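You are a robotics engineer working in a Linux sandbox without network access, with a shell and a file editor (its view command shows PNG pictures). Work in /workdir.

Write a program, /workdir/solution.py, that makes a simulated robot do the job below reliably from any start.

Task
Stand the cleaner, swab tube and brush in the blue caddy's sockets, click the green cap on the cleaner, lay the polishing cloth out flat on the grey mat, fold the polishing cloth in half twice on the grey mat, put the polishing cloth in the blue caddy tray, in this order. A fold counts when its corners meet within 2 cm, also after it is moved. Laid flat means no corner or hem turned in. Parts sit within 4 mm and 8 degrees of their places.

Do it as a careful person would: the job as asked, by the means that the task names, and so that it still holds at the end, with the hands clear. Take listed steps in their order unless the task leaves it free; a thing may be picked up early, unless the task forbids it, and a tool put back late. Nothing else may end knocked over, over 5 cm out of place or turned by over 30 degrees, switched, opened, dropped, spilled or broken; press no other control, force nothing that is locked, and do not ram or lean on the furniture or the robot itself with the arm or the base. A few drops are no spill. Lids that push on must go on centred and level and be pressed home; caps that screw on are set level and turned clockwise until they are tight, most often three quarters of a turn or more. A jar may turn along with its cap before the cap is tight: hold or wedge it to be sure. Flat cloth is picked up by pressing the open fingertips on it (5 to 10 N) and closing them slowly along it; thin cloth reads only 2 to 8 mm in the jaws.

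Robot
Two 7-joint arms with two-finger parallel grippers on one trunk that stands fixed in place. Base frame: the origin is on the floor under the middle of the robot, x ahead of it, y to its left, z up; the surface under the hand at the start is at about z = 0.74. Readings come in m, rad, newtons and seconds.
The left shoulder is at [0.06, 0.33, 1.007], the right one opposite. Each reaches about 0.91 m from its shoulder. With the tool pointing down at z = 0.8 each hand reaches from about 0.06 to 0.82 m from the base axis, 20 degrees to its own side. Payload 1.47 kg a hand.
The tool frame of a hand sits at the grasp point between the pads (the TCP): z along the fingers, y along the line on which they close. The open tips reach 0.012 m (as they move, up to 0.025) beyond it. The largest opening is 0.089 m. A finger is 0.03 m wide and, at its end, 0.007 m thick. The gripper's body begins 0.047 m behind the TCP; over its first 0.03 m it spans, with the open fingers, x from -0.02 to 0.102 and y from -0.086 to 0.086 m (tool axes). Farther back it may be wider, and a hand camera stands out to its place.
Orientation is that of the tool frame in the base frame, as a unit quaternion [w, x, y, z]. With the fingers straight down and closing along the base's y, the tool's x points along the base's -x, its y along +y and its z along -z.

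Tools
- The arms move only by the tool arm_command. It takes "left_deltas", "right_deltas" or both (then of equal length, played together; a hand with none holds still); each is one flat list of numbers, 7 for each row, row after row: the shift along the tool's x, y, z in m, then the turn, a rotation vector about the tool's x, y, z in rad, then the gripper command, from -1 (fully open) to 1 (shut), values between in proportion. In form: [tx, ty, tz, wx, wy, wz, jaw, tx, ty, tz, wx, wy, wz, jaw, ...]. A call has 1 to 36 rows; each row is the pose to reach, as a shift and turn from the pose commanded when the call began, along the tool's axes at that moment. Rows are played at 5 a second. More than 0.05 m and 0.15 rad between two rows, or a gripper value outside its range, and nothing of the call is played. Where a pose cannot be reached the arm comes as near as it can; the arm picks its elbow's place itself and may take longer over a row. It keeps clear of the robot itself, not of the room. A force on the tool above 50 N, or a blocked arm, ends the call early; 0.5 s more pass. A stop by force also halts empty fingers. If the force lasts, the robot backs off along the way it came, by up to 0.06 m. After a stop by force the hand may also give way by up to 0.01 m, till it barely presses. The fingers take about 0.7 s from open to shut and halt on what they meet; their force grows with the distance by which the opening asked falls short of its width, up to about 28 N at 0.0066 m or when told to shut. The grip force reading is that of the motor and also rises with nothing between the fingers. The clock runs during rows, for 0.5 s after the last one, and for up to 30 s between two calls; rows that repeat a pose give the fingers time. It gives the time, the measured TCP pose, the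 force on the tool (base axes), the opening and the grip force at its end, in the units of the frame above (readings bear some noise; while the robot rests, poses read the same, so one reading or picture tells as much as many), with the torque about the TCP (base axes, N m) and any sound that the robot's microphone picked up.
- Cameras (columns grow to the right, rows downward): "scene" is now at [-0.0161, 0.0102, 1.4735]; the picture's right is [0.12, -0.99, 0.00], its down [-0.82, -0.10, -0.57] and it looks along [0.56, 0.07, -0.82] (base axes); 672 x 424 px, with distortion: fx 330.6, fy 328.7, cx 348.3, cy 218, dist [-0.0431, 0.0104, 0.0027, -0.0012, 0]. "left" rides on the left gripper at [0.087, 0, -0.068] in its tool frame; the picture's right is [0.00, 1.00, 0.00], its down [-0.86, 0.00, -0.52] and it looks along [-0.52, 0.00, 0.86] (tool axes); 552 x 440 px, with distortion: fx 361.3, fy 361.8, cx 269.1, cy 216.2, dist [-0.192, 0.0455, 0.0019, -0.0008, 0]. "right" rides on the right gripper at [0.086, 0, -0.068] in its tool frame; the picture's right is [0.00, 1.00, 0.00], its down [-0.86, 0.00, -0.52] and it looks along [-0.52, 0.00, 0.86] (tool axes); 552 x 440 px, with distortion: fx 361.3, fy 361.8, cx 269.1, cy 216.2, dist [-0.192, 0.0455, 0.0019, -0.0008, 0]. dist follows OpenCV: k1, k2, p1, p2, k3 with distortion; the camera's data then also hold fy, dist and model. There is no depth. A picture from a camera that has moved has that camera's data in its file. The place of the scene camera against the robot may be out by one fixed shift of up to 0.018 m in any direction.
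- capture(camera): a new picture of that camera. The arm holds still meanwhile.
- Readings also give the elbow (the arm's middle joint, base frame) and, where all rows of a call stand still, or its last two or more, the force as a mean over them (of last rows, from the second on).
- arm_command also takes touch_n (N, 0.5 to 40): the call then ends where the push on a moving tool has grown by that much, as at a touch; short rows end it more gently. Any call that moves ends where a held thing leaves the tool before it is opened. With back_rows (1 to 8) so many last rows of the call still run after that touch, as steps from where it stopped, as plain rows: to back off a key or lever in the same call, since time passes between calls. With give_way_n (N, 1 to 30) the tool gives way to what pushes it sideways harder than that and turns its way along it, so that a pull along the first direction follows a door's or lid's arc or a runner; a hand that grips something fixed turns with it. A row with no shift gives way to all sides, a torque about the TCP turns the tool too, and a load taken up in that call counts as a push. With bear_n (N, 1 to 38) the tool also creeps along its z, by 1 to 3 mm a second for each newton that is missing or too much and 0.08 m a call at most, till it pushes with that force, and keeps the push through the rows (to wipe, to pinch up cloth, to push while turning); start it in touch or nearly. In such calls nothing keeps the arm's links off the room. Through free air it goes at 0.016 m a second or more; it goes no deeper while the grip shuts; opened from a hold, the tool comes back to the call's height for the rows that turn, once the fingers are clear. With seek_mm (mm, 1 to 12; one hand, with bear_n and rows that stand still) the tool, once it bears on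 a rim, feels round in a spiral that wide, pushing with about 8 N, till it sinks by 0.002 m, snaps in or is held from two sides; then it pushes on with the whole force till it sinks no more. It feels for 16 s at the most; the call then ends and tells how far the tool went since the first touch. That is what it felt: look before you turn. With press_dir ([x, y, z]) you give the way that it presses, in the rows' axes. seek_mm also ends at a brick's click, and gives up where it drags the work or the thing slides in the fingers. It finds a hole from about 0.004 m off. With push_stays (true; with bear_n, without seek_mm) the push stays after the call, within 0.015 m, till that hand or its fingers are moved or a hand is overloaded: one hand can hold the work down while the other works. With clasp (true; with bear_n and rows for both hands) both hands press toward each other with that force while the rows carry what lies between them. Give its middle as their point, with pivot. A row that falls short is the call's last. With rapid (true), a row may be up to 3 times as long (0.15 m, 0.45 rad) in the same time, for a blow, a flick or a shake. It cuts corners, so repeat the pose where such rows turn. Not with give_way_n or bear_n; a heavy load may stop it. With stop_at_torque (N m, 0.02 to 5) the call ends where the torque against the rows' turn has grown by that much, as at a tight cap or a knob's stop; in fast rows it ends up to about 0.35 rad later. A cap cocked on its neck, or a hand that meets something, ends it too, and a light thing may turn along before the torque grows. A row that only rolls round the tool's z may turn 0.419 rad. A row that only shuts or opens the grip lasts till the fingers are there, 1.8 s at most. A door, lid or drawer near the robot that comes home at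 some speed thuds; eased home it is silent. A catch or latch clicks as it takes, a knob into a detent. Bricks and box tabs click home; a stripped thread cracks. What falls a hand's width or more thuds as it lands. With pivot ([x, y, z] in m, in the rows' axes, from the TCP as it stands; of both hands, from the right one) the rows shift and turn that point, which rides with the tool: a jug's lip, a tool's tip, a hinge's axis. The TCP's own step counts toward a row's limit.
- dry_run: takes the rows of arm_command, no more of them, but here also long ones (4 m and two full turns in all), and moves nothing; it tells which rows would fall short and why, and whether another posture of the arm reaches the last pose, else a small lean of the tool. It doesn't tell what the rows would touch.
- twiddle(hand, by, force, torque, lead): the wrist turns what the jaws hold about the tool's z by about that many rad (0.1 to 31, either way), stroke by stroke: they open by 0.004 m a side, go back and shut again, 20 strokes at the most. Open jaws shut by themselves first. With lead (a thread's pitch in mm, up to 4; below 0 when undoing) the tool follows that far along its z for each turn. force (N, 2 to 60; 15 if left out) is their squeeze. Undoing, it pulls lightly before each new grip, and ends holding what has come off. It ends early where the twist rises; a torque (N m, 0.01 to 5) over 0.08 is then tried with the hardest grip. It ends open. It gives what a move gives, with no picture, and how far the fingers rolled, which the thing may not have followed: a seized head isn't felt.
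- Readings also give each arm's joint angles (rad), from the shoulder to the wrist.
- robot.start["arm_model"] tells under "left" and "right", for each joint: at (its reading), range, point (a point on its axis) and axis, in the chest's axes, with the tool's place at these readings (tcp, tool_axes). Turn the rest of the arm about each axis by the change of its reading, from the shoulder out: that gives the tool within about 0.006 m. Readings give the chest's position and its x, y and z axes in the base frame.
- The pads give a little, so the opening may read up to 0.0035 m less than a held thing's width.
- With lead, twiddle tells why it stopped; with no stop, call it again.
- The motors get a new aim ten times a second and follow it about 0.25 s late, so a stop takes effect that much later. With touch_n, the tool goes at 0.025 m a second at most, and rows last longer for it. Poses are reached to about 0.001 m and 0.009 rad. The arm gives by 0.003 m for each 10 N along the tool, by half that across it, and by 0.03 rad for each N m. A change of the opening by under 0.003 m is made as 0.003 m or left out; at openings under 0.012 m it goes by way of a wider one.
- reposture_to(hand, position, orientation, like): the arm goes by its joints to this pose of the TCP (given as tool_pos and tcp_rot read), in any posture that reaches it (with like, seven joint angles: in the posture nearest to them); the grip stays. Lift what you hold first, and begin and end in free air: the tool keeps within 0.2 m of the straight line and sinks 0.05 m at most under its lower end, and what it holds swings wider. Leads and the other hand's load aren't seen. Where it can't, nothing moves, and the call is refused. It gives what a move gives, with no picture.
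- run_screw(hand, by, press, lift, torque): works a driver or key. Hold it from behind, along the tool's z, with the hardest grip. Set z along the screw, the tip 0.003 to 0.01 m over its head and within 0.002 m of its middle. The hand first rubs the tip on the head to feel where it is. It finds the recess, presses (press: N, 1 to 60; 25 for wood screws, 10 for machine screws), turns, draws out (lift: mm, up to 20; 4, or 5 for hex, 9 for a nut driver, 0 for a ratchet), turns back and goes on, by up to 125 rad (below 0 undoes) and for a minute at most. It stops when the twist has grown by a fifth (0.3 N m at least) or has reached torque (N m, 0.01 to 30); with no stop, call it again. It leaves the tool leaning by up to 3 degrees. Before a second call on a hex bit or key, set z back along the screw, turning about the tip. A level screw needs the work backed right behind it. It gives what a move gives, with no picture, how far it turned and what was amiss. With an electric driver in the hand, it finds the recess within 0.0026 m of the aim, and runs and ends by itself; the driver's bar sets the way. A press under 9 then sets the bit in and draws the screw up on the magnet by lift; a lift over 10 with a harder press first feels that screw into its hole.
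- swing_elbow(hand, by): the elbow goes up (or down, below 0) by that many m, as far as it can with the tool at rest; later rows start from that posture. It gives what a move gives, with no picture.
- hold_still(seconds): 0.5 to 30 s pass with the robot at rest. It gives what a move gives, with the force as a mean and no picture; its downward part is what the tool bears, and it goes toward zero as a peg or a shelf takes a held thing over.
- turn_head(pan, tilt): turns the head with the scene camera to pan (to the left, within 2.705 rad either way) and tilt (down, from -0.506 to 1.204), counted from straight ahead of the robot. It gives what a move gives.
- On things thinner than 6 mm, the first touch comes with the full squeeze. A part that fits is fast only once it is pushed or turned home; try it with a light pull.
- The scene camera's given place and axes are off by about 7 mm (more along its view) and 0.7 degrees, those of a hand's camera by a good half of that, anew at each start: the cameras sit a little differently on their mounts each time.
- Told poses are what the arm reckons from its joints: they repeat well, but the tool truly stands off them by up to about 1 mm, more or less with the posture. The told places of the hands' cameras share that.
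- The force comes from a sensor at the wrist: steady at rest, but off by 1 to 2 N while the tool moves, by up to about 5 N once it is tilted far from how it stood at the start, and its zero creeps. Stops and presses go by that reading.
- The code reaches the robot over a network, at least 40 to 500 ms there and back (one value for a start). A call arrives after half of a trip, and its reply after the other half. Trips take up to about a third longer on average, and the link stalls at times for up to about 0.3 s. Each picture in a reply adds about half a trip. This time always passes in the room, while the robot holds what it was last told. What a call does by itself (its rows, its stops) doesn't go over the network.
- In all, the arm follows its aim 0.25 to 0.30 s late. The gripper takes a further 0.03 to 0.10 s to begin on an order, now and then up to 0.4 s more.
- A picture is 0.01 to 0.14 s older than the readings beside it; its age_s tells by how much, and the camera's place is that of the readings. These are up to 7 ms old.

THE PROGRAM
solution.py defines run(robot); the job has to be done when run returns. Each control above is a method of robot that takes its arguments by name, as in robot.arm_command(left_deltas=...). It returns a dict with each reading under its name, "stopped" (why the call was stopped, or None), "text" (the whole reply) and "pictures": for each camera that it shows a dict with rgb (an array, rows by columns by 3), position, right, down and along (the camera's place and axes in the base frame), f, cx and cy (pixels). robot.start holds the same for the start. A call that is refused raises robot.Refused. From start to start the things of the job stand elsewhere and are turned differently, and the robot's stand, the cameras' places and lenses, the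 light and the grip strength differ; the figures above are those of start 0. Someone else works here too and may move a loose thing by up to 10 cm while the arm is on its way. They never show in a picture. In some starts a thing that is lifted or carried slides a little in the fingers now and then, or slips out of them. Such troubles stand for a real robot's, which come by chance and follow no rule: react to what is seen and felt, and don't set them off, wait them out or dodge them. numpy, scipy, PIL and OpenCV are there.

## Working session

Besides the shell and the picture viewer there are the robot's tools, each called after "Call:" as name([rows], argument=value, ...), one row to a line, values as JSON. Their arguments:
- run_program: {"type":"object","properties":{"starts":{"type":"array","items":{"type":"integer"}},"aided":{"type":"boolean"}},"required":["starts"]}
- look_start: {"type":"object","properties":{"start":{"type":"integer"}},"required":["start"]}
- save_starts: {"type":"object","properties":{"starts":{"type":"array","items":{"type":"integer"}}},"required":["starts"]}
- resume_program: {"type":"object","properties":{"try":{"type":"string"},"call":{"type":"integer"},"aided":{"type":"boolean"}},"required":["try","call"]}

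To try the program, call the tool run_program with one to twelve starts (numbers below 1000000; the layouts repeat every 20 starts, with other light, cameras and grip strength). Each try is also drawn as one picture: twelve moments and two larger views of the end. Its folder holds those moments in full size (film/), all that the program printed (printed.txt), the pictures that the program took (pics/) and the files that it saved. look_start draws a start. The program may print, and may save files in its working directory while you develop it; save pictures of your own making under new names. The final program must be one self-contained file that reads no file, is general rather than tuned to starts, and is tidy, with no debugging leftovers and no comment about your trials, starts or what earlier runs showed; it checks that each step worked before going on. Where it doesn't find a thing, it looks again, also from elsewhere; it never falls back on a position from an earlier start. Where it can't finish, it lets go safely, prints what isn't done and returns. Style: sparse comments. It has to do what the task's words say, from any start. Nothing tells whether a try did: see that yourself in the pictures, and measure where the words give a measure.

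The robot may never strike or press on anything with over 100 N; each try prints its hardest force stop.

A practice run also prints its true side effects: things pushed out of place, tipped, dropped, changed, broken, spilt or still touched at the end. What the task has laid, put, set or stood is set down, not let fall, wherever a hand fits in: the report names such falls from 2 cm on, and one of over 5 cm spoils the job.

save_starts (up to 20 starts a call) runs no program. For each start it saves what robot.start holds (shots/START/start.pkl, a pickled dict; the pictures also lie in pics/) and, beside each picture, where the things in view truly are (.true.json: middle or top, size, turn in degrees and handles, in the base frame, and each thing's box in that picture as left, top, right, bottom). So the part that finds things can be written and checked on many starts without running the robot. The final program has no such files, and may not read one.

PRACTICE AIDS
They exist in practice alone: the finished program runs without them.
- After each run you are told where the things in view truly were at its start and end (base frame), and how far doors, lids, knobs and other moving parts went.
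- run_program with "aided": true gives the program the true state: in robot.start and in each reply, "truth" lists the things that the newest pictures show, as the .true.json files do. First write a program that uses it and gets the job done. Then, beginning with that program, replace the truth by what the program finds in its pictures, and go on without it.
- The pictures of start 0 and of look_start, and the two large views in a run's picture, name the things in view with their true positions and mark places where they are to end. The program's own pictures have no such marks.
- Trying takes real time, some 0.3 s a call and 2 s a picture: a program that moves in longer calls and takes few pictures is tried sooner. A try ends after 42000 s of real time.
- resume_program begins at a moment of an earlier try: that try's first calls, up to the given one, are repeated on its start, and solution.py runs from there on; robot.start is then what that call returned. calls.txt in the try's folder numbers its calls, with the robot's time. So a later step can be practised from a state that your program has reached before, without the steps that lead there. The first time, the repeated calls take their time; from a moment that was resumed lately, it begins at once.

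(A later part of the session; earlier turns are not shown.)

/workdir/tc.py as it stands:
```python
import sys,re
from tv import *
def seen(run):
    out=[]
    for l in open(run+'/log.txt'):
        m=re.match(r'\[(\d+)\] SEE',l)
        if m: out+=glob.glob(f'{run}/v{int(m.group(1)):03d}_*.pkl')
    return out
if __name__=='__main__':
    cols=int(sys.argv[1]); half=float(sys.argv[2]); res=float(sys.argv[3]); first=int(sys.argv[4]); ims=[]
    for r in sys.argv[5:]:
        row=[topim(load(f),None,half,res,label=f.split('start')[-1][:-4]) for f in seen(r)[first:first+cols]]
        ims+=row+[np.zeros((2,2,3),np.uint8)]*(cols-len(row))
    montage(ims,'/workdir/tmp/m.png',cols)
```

Call:
run_program(starts=[0,1,3,4,5,6,7,8,9,10,11,18], aided=true)

```text
start 0: the program ran to its end; ended at 554 s after 178 calls; force stops 0; side effects: none; picture: runs/019_start0/film.png
truly, at the start (base frame, m): screen cleaner middle [0.37, -0.151, 0.791], turned -142.0 degrees; swab tube middle [0.369, -0.209, 0.779], turned -95.0 degrees; dust brush middle [0.379, -0.258, 0.79], turned -109.0 degrees; cleaner cap middle [0.378, -0.349, 0.754], turned -97.0 degrees; polishing cloth middle [0.536, 0.263, 0.756], its own corners [[0.495, 0.224, 0.741], [0.555, 0.179, 0.755], [0.592, 0.328, 0.743], [0.468, 0.287, 0.741]], 27% lying open; grey mat top [0.52, 0.04, 0.74], turned -90.0 degrees; blue caddy tray top [0.525, -0.265, 0.744], turned -90.0 degrees; cleaning caddy middle [0.553, -0.265, 0.756], turned -90.0 degrees; bench supply middle [0.546, -0.53, 0.81], turned -90.0 degrees
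truly, at the end (base frame, m): screen cleaner middle [0.65, -0.199, 0.795], turned 124.0 degrees; swab tube middle [0.65, -0.268, 0.783], turned -103.0 degrees; dust brush middle [0.65, -0.331, 0.794], turned -108.0 degrees; cleaner cap middle [0.65, -0.199, 0.837], turned -107.0 degrees; polishing cloth middle [0.578, 0.086, 0.745], its own corners [[0.658, 0.231, 0.741], [0.469, 0.074, 0.746], [0.643, -0.116, 0.749], [0.434, 0.083, 0.742]], 47% lying open; grey mat top [0.52, 0.04, 0.74], turned -90.0 degrees; blue caddy tray top [0.522, -0.265, 0.744], turned -90.0 degrees; bench supply middle [0.546, -0.53, 0.81], turned -90.0 degrees; cleaning caddy middle [0.55, -0.265, 0.756], turned -90.0 degrees; red test lead middle [0.38, -0.566, 0.743]; black test lead middle [0.275, -0.566, 0.743]

start 1: the program ran to its end; ended at 661 s after 233 calls; force stops 0; side effects: none; picture: runs/019_start1/film.png
truly, at the start (base frame, m): screen cleaner middle [0.389, -0.086, 0.791], turned -120.0 degrees; swab tube middle [0.371, -0.373, 0.779], turned -76.0 degrees; dust brush middle [0.379, -0.426, 0.79], turned -94.0 degrees; cleaner cap middle [0.375, -0.236, 0.754], turned -48.0 degrees; polishing cloth middle [0.466, 0.209, 0.756], its own corners [[0.438, 0.166, 0.741], [0.502, 0.13, 0.755], [0.538, 0.319, 0.741], [0.4, 0.211, 0.743]], 27% lying open; grey mat top [0.52, -0.01, 0.74], turned -90.0 degrees; blue caddy tray top [0.525, -0.315, 0.744], turned -90.0 degrees; cleaning caddy middle [0.553, -0.315, 0.756], turned -90.0 degrees; dead battery middle [0.416, 0.388, 0.742], turned -90.0 degrees; smartphone cover middle [0.435, 0.47, 0.744], turned -90.0 degrees
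truly, at the end (base frame, m): screen cleaner middle [0.653, -0.249, 0.795], turned -121.0 degrees; swab tube middle [0.653, -0.318, 0.783], turned -82.0 degrees; dust brush middle [0.653, -0.381, 0.794], turned -93.0 degrees; cleaner cap middle [0.653, -0.249, 0.837], turned -44.0 degrees; polishing cloth middle [0.588, 0.02, 0.746], its own corners [[0.473, -0.006, 0.741], [0.649, -0.167, 0.746], [0.449, 0.033, 0.746], [0.652, 0.178, 0.741]], 46% lying open; grey mat top [0.52, -0.01, 0.74], turned -90.0 degrees; blue caddy tray top [0.525, -0.315, 0.744], turned -90.0 degrees; bench supply middle [0.546, -0.58, 0.81], turned -90.0 degrees; cleaning caddy middle [0.553, -0.315, 0.756], turned -90.0 degrees; red test lead middle [0.38, -0.616, 0.743]; black test lead middle [0.275, -0.616, 0.743]

start 3: the program ran to its end; ended at 517 s after 176 calls; force stops 0; side effects: none; picture: runs/019_start3/film.png
truly, at the start (base frame, m): screen cleaner middle [0.314, -0.329, 0.791], turned 24.0 degrees; swab tube middle [0.331, -0.442, 0.779], turned 94.0 degrees; dust brush middle [0.327, -0.396, 0.79], turned -88.0 degrees; polishing cloth middle [0.501, 0.234, 0.756], its own corners [[0.453, 0.215, 0.741], [0.491, 0.149, 0.754], [0.616, 0.293, 0.741], [0.463, 0.289, 0.741]], 26% lying open; grey mat top [0.47, -0.01, 0.74], turned -90.0 degrees; blue caddy tray top [0.475, -0.315, 0.744], turned -90.0 degrees; cleaning caddy middle [0.503, -0.315, 0.756], turned -90.0 degrees; bench supply middle [0.496, -0.58, 0.81], turned -90.0 degrees; red test lead middle [0.33, -0.616, 0.743]
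truly, at the end (base frame, m): screen cleaner middle [0.603, -0.248, 0.795], turned 81.0 degrees; swab tube middle [0.603, -0.317, 0.783], turned 55.0 degrees; dust brush middle [0.603, -0.38, 0.794], turned 149.0 degrees; cleaner cap middle [0.603, -0.248, 0.837], turned 115.0 degrees; polishing cloth middle [0.525, 0.031, 0.746], its own corners [[0.583, 0.223, 0.741], [0.427, 0.025, 0.743], [0.554, -0.176, 0.751], [0.39, 0.064, 0.745]], 45% lying open; grey mat top [0.47, -0.01, 0.74], turned -90.0 degrees; blue caddy tray top [0.475, -0.315, 0.744], turned -90.0 degrees; bench supply middle [0.496, -0.58, 0.81], turned -90.0 degrees; cleaning caddy middle [0.503, -0.315, 0.756], turned -90.0 degrees; red test lead middle [0.33, -0.616, 0.743]; black test lead middle [0.225, -0.616, 0.743]; bench meter middle [0.5, -0.75, 0.79], turned -90.0 degrees

start 4: the program ran to its end; ended at 539 s after 192 calls; force stops 0; side effects: none; picture: runs/019_start4/film.png
truly, at the start (base frame, m): screen cleaner middle [0.359, -0.248, 0.791], turned 18.0 degrees; swab tube middle [0.356, -0.167, 0.779], turned -74.0 degrees; dust brush middle [0.331, -0.349, 0.79], turned -80.0 degrees; cleaner cap middle [0.369, -0.304, 0.754], turned 9.0 degrees; polishing cloth middle [0.563, 0.293, 0.757], its own corners [[0.515, 0.271, 0.741], [0.558, 0.207, 0.742], [0.631, 0.341, 0.741], [0.507, 0.336, 0.741]], 25% lying open; grey mat top [0.52, 0.04, 0.74], turned -90.0 degrees; blue caddy tray top [0.525, -0.265, 0.744], turned -90.0 degrees; cleaning caddy middle [0.553, -0.265, 0.756], turned -90.0 degrees; bench supply middle [0.546, -0.53, 0.81], turned -90.0 degrees; dead battery middle [0.416, 0.438, 0.742], turned -90.0 degrees; red test lead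 middle [0.38, -0.566, 0.743]; black test lead middle [0.275, -0.566, 0.743]; smartphone cover middle [0.435, 0.52, 0.744], turned -90.0 degrees
truly, at the end (base frame, m): screen cleaner middle [0.652, -0.196, 0.795], turned 95.0 degrees; swab tube middle [0.652, -0.265, 0.783], turned -84.0 degrees; dust brush middle [0.652, -0.327, 0.794], turned -57.0 degrees; cleaner cap middle [0.652, -0.196, 0.837], turned 5.0 degrees; polishing cloth middle [0.559, 0.069, 0.745], its own corners [[0.649, 0.24, 0.741], [0.523, 0.007, 0.749], [0.524, -0.109, 0.778], [0.395, 0.134, 0.741]], 62% lying open; grey mat top [0.52, 0.04, 0.74], turned -90.0 degrees; blue caddy tray top [0.524, -0.263, 0.744], turned -90.0 degrees; bench supply middle [0.546, -0.53, 0.81], turned -90.0 degrees; cleaning caddy middle [0.552, -0.262, 0.756], turned -90.0 degrees; red test lead middle [0.38, -0.566, 0.743]; black test lead middle [0.275, -0.566, 0.743]

start 5: the program ran to its end; ended at 500 s after 171 calls; force stops 0; side effects: none; picture: runs/019_start5/film.png
truly, at the start (base frame, m): screen cleaner middle [0.325, -0.28, 0.791], turned -158.0 degrees; swab tube middle [0.302, -0.218, 0.779], turned -124.0 degrees; dust brush middle [0.33, -0.348, 0.79], turned -97.0 degrees; cleaner cap middle [0.314, -0.416, 0.754], turned 96.0 degrees; polishing cloth middle [0.446, 0.241, 0.756], its own corners [[0.394, 0.224, 0.741], [0.415, 0.157, 0.748], [0.576, 0.285, 0.741], [0.393, 0.288, 0.741]], 29% lying open; grey mat top [0.47, -0.01, 0.74], turned -90.0 degrees; blue caddy tray top [0.475, -0.315, 0.744], turned -90.0 degrees; cleaning caddy middle [0.503, -0.315, 0.756], turned -90.0 degrees; bench supply middle [0.496, -0.58, 0.81], turned -90.0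 degrees; red test lead middle [0.33, -0.616, 0.743]
truly, at the end (base frame, m): screen cleaner middle [0.322, -0.281, 0.791], turned -157.0 degrees; swab tube middle [0.604, -0.318, 0.783], turned -134.0 degrees; dust brush middle [0.605, -0.381, 0.794], turned -100.0 degrees; cleaner cap middle [0.603, -0.251, 0.758], turned 105.0 degrees; polishing cloth middle [0.521, 0.022, 0.747], its own corners [[0.539, -0.169, 0.749], [0.402, 0.022, 0.741], [0.596, 0.19, 0.744], [0.444, -0.005, 0.742]], 40% lying open; grey mat top [0.47, -0.01, 0.74], turned -90.0 degrees; blue caddy tray top [0.476, -0.317, 0.744], turned -89.0 degrees; bench supply middle [0.496, -0.58, 0.81], turned -90.0 degrees; cleaning caddy middle [0.504, -0.316, 0.756], turned -89.0 degrees; red test lead middle [0.33, -0.616, 0.743]; black test lead middle [0.225, -0.616, 0.743]; bench meter middle [0.5, -0.75, 0.79], turned -90.0 degrees

start 6: the program ran to its end; ended at 513 s after 176 calls; force stops 1, the hardest at 50 N; side effects: none; picture: runs/019_start6/film.png
truly, at the start (base frame, m): screen cleaner middle [0.353, -0.292, 0.791], turned -147.0 degrees; swab tube middle [0.329, -0.114, 0.779], turned 2.0 degrees; dust brush middle [0.339, -0.352, 0.79], turned -95.0 degrees; cleaner cap middle [0.351, -0.198, 0.754], turned 52.0 degrees; polishing cloth middle [0.564, 0.255, 0.757], its own corners [[0.529, 0.235, 0.741], [0.561, 0.177, 0.751], [0.685, 0.326, 0.741], [0.515, 0.292, 0.747]], 24% lying open; grey mat top [0.52, 0.04, 0.74], turned -90.0 degrees; blue caddy tray top [0.525, -0.265, 0.744], turned -90.0 degrees; cleaning caddy middle [0.553, -0.265, 0.756], turned -90.0 degrees; bench supply middle [0.546, -0.53, 0.81], turned -90.0 degrees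; dead battery middle [0.416, 0.438, 0.742], turned -90.0 degrees
truly, at the end (base frame, m): screen cleaner middle [0.653, -0.198, 0.795], turned 137.0 degrees; swab tube middle [0.653, -0.267, 0.783], turned -18.0 degrees; dust brush middle [0.653, -0.33, 0.794], turned -96.0 degrees; cleaner cap middle [0.334, -0.296, 0.754], turned 82.0 degrees; polishing cloth middle [0.556, 0.064, 0.745], its own corners [[0.524, -0.134, 0.748], [0.51, 0.006, 0.741], [0.652, 0.198, 0.746], [0.419, 0.129, 0.754]], 61% lying open; grey mat top [0.52, 0.04, 0.74], turned -90.0 degrees; blue caddy tray top [0.525, -0.264, 0.744], turned -90.0 degrees; bench supply middle [0.546, -0.53, 0.81], turned -90.0 degrees; cleaning caddy middle [0.553, -0.264, 0.756], turned -90.0 degrees; red test lead middle [0.38, -0.566, 0.743]; black test lead middle [0.275, -0.566, 0.743]

start 7: the program ran to its end; ended at 485 s after 170 calls; force stops 0; side effects: none; picture: runs/019_start7/film.png
truly, at the start (base frame, m): screen cleaner middle [0.435, -0.113, 0.791], turned -132.0 degrees; swab tube middle [0.382, -0.188, 0.779], turned -85.0 degrees; dust brush middle [0.441, -0.308, 0.79], turned -93.0 degrees; cleaner cap middle [0.435, -0.177, 0.754], turned -52.0 degrees; polishing cloth middle [0.584, 0.313, 0.757], its own corners [[0.542, 0.283, 0.741], [0.589, 0.221, 0.754], [0.686, 0.385, 0.741], [0.533, 0.351, 0.749]], 26% lying open; grey mat top [0.57, 0.09, 0.74], turned -90.0 degrees; blue caddy tray top [0.575, -0.215, 0.744], turned -90.0 degrees; cleaning caddy middle [0.603, -0.215, 0.756], turned -90.0 degrees; dead battery middle [0.466, 0.488, 0.742], turned -90.0 degrees; bench supply middle [0.596, -0.48, 0.81], turned -90.0 degrees; smartphone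 cover middle [0.485, 0.57, 0.744], turned -90.0 degrees
truly, at the end (base frame, m): screen cleaner middle [0.704, -0.149, 0.795], turned 139.0 degrees; swab tube middle [0.704, -0.218, 0.783], turned 171.0 degrees; dust brush middle [0.704, -0.28, 0.794], turned -95.0 degrees; cleaner cap middle [0.704, -0.149, 0.837], turned -52.0 degrees; polishing cloth middle [0.64, 0.125, 0.746], its own corners [[0.702, 0.286, 0.741], [0.493, 0.109, 0.742], [0.639, -0.061, 0.741], [0.563, 0.108, 0.741]], 48% lying open; grey mat top [0.57, 0.09, 0.74], turned -90.0 degrees; blue caddy tray top [0.576, -0.215, 0.744], turned -90.0 degrees; bench supply middle [0.596, -0.48, 0.81], turned -90.0 degrees; black test lead middle [0.325, -0.516, 0.743]; red test lead middle [0.43, -0.516, 0.743]; cleaning caddy middle [0.604, -0.215, 0.756], turned -90.0 degrees

start 8: the program ran to its end; ended at 514 s after 182 calls; force stops 0; side effects: none; picture: runs/019_start8/film.png
truly, at the start (base frame, m): screen cleaner middle [0.36, -0.214, 0.791], turned -105.0 degrees; swab tube middle [0.37, -0.386, 0.779], turned -115.0 degrees; dust brush middle [0.391, -0.314, 0.79], turned -104.0 degrees; cleaner cap middle [0.335, -0.276, 0.754], turned -22.0 degrees; polishing cloth middle [0.533, 0.274, 0.757], its own corners [[0.48, 0.249, 0.741], [0.52, 0.183, 0.76], [0.663, 0.321, 0.741], [0.492, 0.326, 0.759]], 28% lying open; grey mat top [0.52, 0.04, 0.74], turned -90.0 degrees; blue caddy tray top [0.525, -0.265, 0.744], turned -90.0 degrees; cleaning caddy middle [0.553, -0.265, 0.756], turned -90.0 degrees; dead battery middle [0.416, 0.438, 0.742], turned -90.0 degrees; bench supply middle [0.546, -0.53, 0.81], turned -90.0 degrees
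truly, at the end (base frame, m): screen cleaner middle [0.653, -0.197, 0.795], turned -162.0 degrees; swab tube middle [0.653, -0.265, 0.783], turned -115.0 degrees; dust brush middle [0.653, -0.328, 0.794], turned -146.0 degrees; cleaner cap middle [0.653, -0.197, 0.838], turned -36.0 degrees; polishing cloth middle [0.536, 0.075, 0.744], its own corners [[0.636, 0.246, 0.746], [0.547, -0.004, 0.743], [0.462, -0.114, 0.744], [0.374, 0.17, 0.741]], 74% lying open; grey mat top [0.52, 0.04, 0.74], turned -90.0 degrees; blue caddy tray top [0.525, -0.263, 0.744], turned -90.0 degrees; bench supply middle [0.546, -0.53, 0.81], turned -90.0 degrees; cleaning caddy middle [0.553, -0.263, 0.756], turned -90.0 degrees; red test lead middle [0.38, -0.566, 0.743]; black test lead middle [0.275, -0.566, 0.743]

start 9: the program ran to its end; ended at 329 s after 189 calls; force stops 0; side effects: none; picture: runs/019_start9/film.png
truly, at the start (base frame, m): screen cleaner middle [0.386, -0.17, 0.791], turned -119.0 degrees; swab tube middle [0.34, -0.36, 0.779], turned 8.0 degrees; dust brush middle [0.347, -0.302, 0.79], turned -75.0 degrees; cleaner cap middle [0.37, -0.23, 0.754], turned 20.0 degrees; polishing cloth middle [0.462, 0.274, 0.757], its own corners [[0.43, 0.241, 0.741], [0.48, 0.194, 0.757], [0.569, 0.355, 0.741], [0.412, 0.306, 0.744]], 26% lying open; grey mat top [0.52, 0.04, 0.74], turned -90.0 degrees; blue caddy tray top [0.525, -0.265, 0.744], turned -90.0 degrees; cleaning caddy middle [0.553, -0.265, 0.756], turned -90.0 degrees; bench supply middle [0.546, -0.53, 0.81], turned -90.0 degrees; dead battery middle [0.416, 0.438, 0.742], turned -90.0 degrees; red test lead middle [0.38, -0.566, 0.743]
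truly, at the end (base frame, m): screen cleaner middle [0.649, -0.197, 0.795], turned 169.0 degrees; swab tube middle [0.649, -0.266, 0.783], turned 10.0 degrees; dust brush middle [0.65, -0.329, 0.794], turned -74.0 degrees; cleaner cap middle [0.649, -0.197, 0.837], turned 20.0 degrees; polishing cloth middle [0.574, -0.047, 0.763], its own corners [[0.503, -0.039, 0.743], [0.566, -0.064, 0.741], [0.636, -0.03, 0.741], [0.538, 0.027, 0.742]], 21% lying open; grey mat top [0.52, 0.04, 0.74], turned -90.0 degrees; blue caddy tray top [0.522, -0.264, 0.744], turned -89.0 degrees; bench supply middle [0.546, -0.53, 0.81], turned -90.0 degrees; cleaning caddy middle [0.55, -0.264, 0.756], turned -89.0 degrees; red test lead middle [0.38, -0.566, 0.743]; black test lead middle [0.275, -0.566, 0.743]

start 10: the program ran to its end; ended at 567 s after 199 calls; force stops 0; side effects: none; picture: runs/019_start10/film.png
truly, at the start (base frame, m): screen cleaner middle [0.313, -0.19, 0.791], turned -40.0 degrees; swab tube middle [0.374, -0.369, 0.779], turned -124.0 degrees; dust brush middle [0.374, -0.463, 0.79], turned -110.0 degrees; cleaner cap middle [0.351, -0.26, 0.754], turned -159.0 degrees; polishing cloth middle [0.486, 0.166, 0.757], its own corners [[0.439, 0.134, 0.741], [0.491, 0.079, 0.754], [0.604, 0.237, 0.741], [0.433, 0.211, 0.741]], 28% lying open; grey mat top [0.52, -0.06, 0.74], turned -90.0 degrees; blue caddy tray top [0.525, -0.365, 0.744], turned -90.0 degrees; cleaning caddy middle [0.553, -0.365, 0.756], turned -90.0 degrees; bench supply middle [0.545, -0.63, 0.81], turned -90.0 degrees; dead battery middle [0.417, 0.338, 0.742], turned -90.0 degrees
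truly, at the end (base frame, m): screen cleaner middle [0.652, -0.297, 0.795], turned -13.0 degrees; swab tube middle [0.652, -0.366, 0.783], turned -127.0 degrees; dust brush middle [0.652, -0.429, 0.794], turned -108.0 degrees; cleaner cap middle [0.343, -0.259, 0.754], turned -159.0 degrees; polishing cloth middle [0.515, -0.058, 0.744], its own corners [[0.584, -0.192, 0.765], [0.592, 0.077, 0.744], [0.379, 0.092, 0.741], [0.379, -0.204, 0.744]], 83% lying open; grey mat top [0.52, -0.06, 0.74], turned -90.0 degrees; blue caddy tray top [0.524, -0.364, 0.744], turned -90.0 degrees; bench supply middle [0.545, -0.63, 0.81], turned -90.0 degrees; cleaning caddy middle [0.552, -0.364, 0.756], turned -90.0 degrees; red test lead middle [0.38, -0.667, 0.743]; black test lead middle [0.275, -0.666, 0.743]

start 11: the program ran to its end; ended at 476 s after 167 calls; force stops 0; side effects: none; picture: runs/019_start11/film.png
truly, at the start (base frame, m): screen cleaner middle [0.384, -0.105, 0.791], turned 7.0 degrees; swab tube middle [0.303, -0.317, 0.779], turned 147.0 degrees; dust brush middle [0.368, -0.298, 0.79], turned -90.0 degrees; cleaner cap middle [0.373, -0.205, 0.754], turned -6.0 degrees; polishing cloth middle [0.522, 0.344, 0.755], its own corners [[0.475, 0.299, 0.741], [0.54, 0.257, 0.748], [0.593, 0.444, 0.741], [0.457, 0.37, 0.743]], 28% lying open; grey mat top [0.52, 0.09, 0.74], turned -90.0 degrees; blue caddy tray top [0.525, -0.215, 0.744], turned -90.0 degrees; cleaning caddy middle [0.553, -0.215, 0.756], turned -90.0 degrees; bench supply middle [0.546, -0.48, 0.81], turned -90.0 degrees; red test lead middle [0.38, -0.516, 0.743]; dead battery middle [0.416, 0.488, 0.742], turned -90.0 degrees
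truly, at the end (base frame, m): screen cleaner middle [0.648, -0.143, 0.795], turned 7.0 degrees; swab tube middle [0.648, -0.212, 0.783], turned 54.0 degrees; dust brush middle [0.647, -0.274, 0.794], turned -85.0 degrees; cleaner cap middle [0.648, -0.143, 0.838], turned -9.0 degrees; polishing cloth middle [0.559, 0.159, 0.745], its own corners [[0.609, -0.055, 0.742], [0.419, 0.167, 0.741], [0.647, 0.326, 0.751], [0.448, 0.174, 0.743]], 47% lying open; grey mat top [0.52, 0.09, 0.74], turned -90.0 degrees; blue caddy tray top [0.52, -0.207, 0.744], turned -91.0 degrees; bench supply middle [0.546, -0.48, 0.81], turned -90.0 degrees; cleaning caddy middle [0.548, -0.207, 0.756], turned -91.0 degrees; red test lead middle [0.38, -0.516, 0.743]; black test lead middle [0.275, -0.516, 0.743]

start 18: the program ran to its end; ended at 502 s after 172 calls; force stops 0; side effects: none; picture: runs/019_start18/film.png
truly, at the start (base frame, m): screen cleaner middle [0.438, -0.236, 0.791], turned 112.0 degrees; swab tube middle [0.461, -0.131, 0.779], turned 27.0 degrees; dust brush middle [0.444, -0.293, 0.79], turned -79.0 degrees; cleaner cap middle [0.457, -0.349, 0.754], turned -131.0 degrees; polishing cloth middle [0.703, 0.346, 0.756], its own corners [[0.658, 0.314, 0.741], [0.714, 0.262, 0.747], [0.808, 0.425, 0.741], [0.655, 0.374, 0.741]], 27% lying open; grey mat top [0.62, 0.09, 0.74], turned -90.0 degrees; blue caddy tray top [0.625, -0.215, 0.744], turned -90.0 degrees; cleaning caddy middle [0.653, -0.215, 0.756], turned -90.0 degrees; bench supply middle [0.646, -0.48, 0.81], turned -90.0 degrees; black test lead middle [0.375, -0.516, 0.743]
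truly, at the end (base frame, m): screen cleaner middle [0.75, -0.147, 0.795], turned -165.0 degrees; swab tube middle [0.751, -0.215, 0.783], turned 19.0 degrees; dust brush middle [0.751, -0.279, 0.794], turned -88.0 degrees; cleaner cap middle [0.75, -0.147, 0.837], turned -127.0 degrees; polishing cloth middle [0.681, 0.13, 0.747], its own corners [[0.724, 0.25, 0.75], [0.658, 0.075, 0.745], [0.676, -0.051, 0.746], [0.526, 0.149, 0.741]], 49% lying open; grey mat top [0.62, 0.09, 0.74], turned -90.0 degrees; blue caddy tray top [0.623, -0.213, 0.744], turned -90.0 degrees; black test lead middle [0.375, -0.516, 0.743]; red test lead middle [0.48, -0.516, 0.743]; bench supply middle [0.646, -0.48, 0.81], turned -90.0 degrees; cleaning caddy middle [0.651, -0.213, 0.756], turned -90.0 degrees
```

```bash
cd /workdir; python tc.py 9 0.25 0.0023 0 runs/019_start{0,1,3,4,5,6}; cp tmp/m.png tmp/m1.png; python tc.py 9 0.25 0.0023 0 runs/019_start{7,8,9,10,11,18}; for k in 0 1 3 4 5 6 7 8 9 10 11 18; do echo "$k: $(grep -E 'ACT|STOP|SPAN|Error' runs/019_start$k/log.txt | sed -E 's/^\[[0-9]+\] //; s/SPAN (0\...)[0-9]* /S\1 /; s/ACT //' | cut -c1-40 | tr '\n' '|' | cut -c1-400)"; done
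```

```text
0: open|S0.21 0.0032 0.0019|open|S0.22 0.0024 0.004|open|S0.26 0.0024 0.0024|hem|open|S0.33 0.0096 0.0024|open|S0.24 0.0035 0.0008|open|S0.31 0.0035 0.0035|
1: open|S0.29 0.0029 0.0024|hem|S0.23 0.0012 0.0024|wipe [array([0.6424, 0.1385]), array([ 0|smooth|smooth|hem|smooth|smooth|open|S0.30 0.0031 0.0019|hem|open|S0.25 0.0029 0.0036|hem|wipe [array([0.6332, 0.2022]), array([ 0|wipe [array([0.6852, 0.2629]), array([0.|open|S0.30 0.0024 0.0019|
3: open|S0.23 0.0024 0.0041|open|S0.32 0.0036 0.0024|open|S0.33 0.0029 0.0029|open|S0.28 0.0031 0.0029|hem|open|open|S0.29 0.0048 0.0024|
4: open|S0.20 0.0036 0.0024|open|S0.25 0.0036 0.0015|hem|open|S0.32 0.0027 0.0027|open|S0.30 0.0036 0.002|open|S0.27 0.0036 0.0024|open|S0.32 0.0036 0.0024|open|S0.27 0.0032 0.002|
5: open|S0.26 0.0023 0.003|open|S0.26 0.003 0.0034|open|S0.25 0.003 0.0061|open|open|S0.26 0.0027 0.0019|open|S0.30 0.0042 0.0023|
6: open|S0.27 0.0024 0.0019|hem|open|S0.28 0.0032 0.0065|open|S0.30 0.0048 0.0065|open|S0.26 0.0029 0.0029|open|S0.32 0.0029 0.0024|open|S0.24 0.0032 0.0019|
7: open|S0.25 0.0033 0.0075|open|S0.27 0.0045 0.0024|open|S0.27 0.006 0.0027|open|S0.26 0.0048 0.0069|open|S0.30 0.0027 0.0024|open|S0.28 0.0036 0.0027|
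8: open|S0.24 0.0027 0.0021|hem|open|S0.26 0.0032 0.0021|open|S0.29 0.0027 0.0023|hem|open|S0.33 0.0032 0.0023|open|S0.32 0.004 0.0023|open|S0.27 0.0032 0.0021|
9: open|STOP fell short|STOP fell short|STOP fell short|open|STOP fell short|STOP fell short|open|STOP fell short|open|STOP fell short|open|STOP fell short|open|STOP fell short|open|STOP fell short|open|STOP fell short|open|STOP fell short|open|STOP fell short|open|STOP fell short|open|STOP fell short|open|STOP fell short|open|STOP fell short|open|STOP fell short|open|STOP fell short|open|STOP fell s
10: open|S0.26 0.0023 0.0023|hem|open|S0.32 0.0023 0.0016|hem|open|S0.29 0.0028 0.0028|hem|open|S0.26 0.0021 0.0016|hem|wipe [array([ 0.3201, -0.1638])]|wipe [array([ 0.6532, -0.1341])]|smooth|smooth|hem|S0.23 0.0021 0.0021|
11: open|S0.26 0.0024 0.0024|hem|open|S0.20 0.0032 0.0028|open|S0.33 0.0032 0.0024|open|S0.30 0.0032 0.004|open|S0.34 0.004 0.0008|STOP stopped in row 18 (right hand): the|
18: open|S0.24 0.0024 0.0024|open|S0.26 0.0028 0.0024|open|S0.31 0.0036 0.01|open|S0.26 0.0028 0.002|open|S0.24 0.0032 0.0028|open|S0.31 0.0024 0.0032|
```

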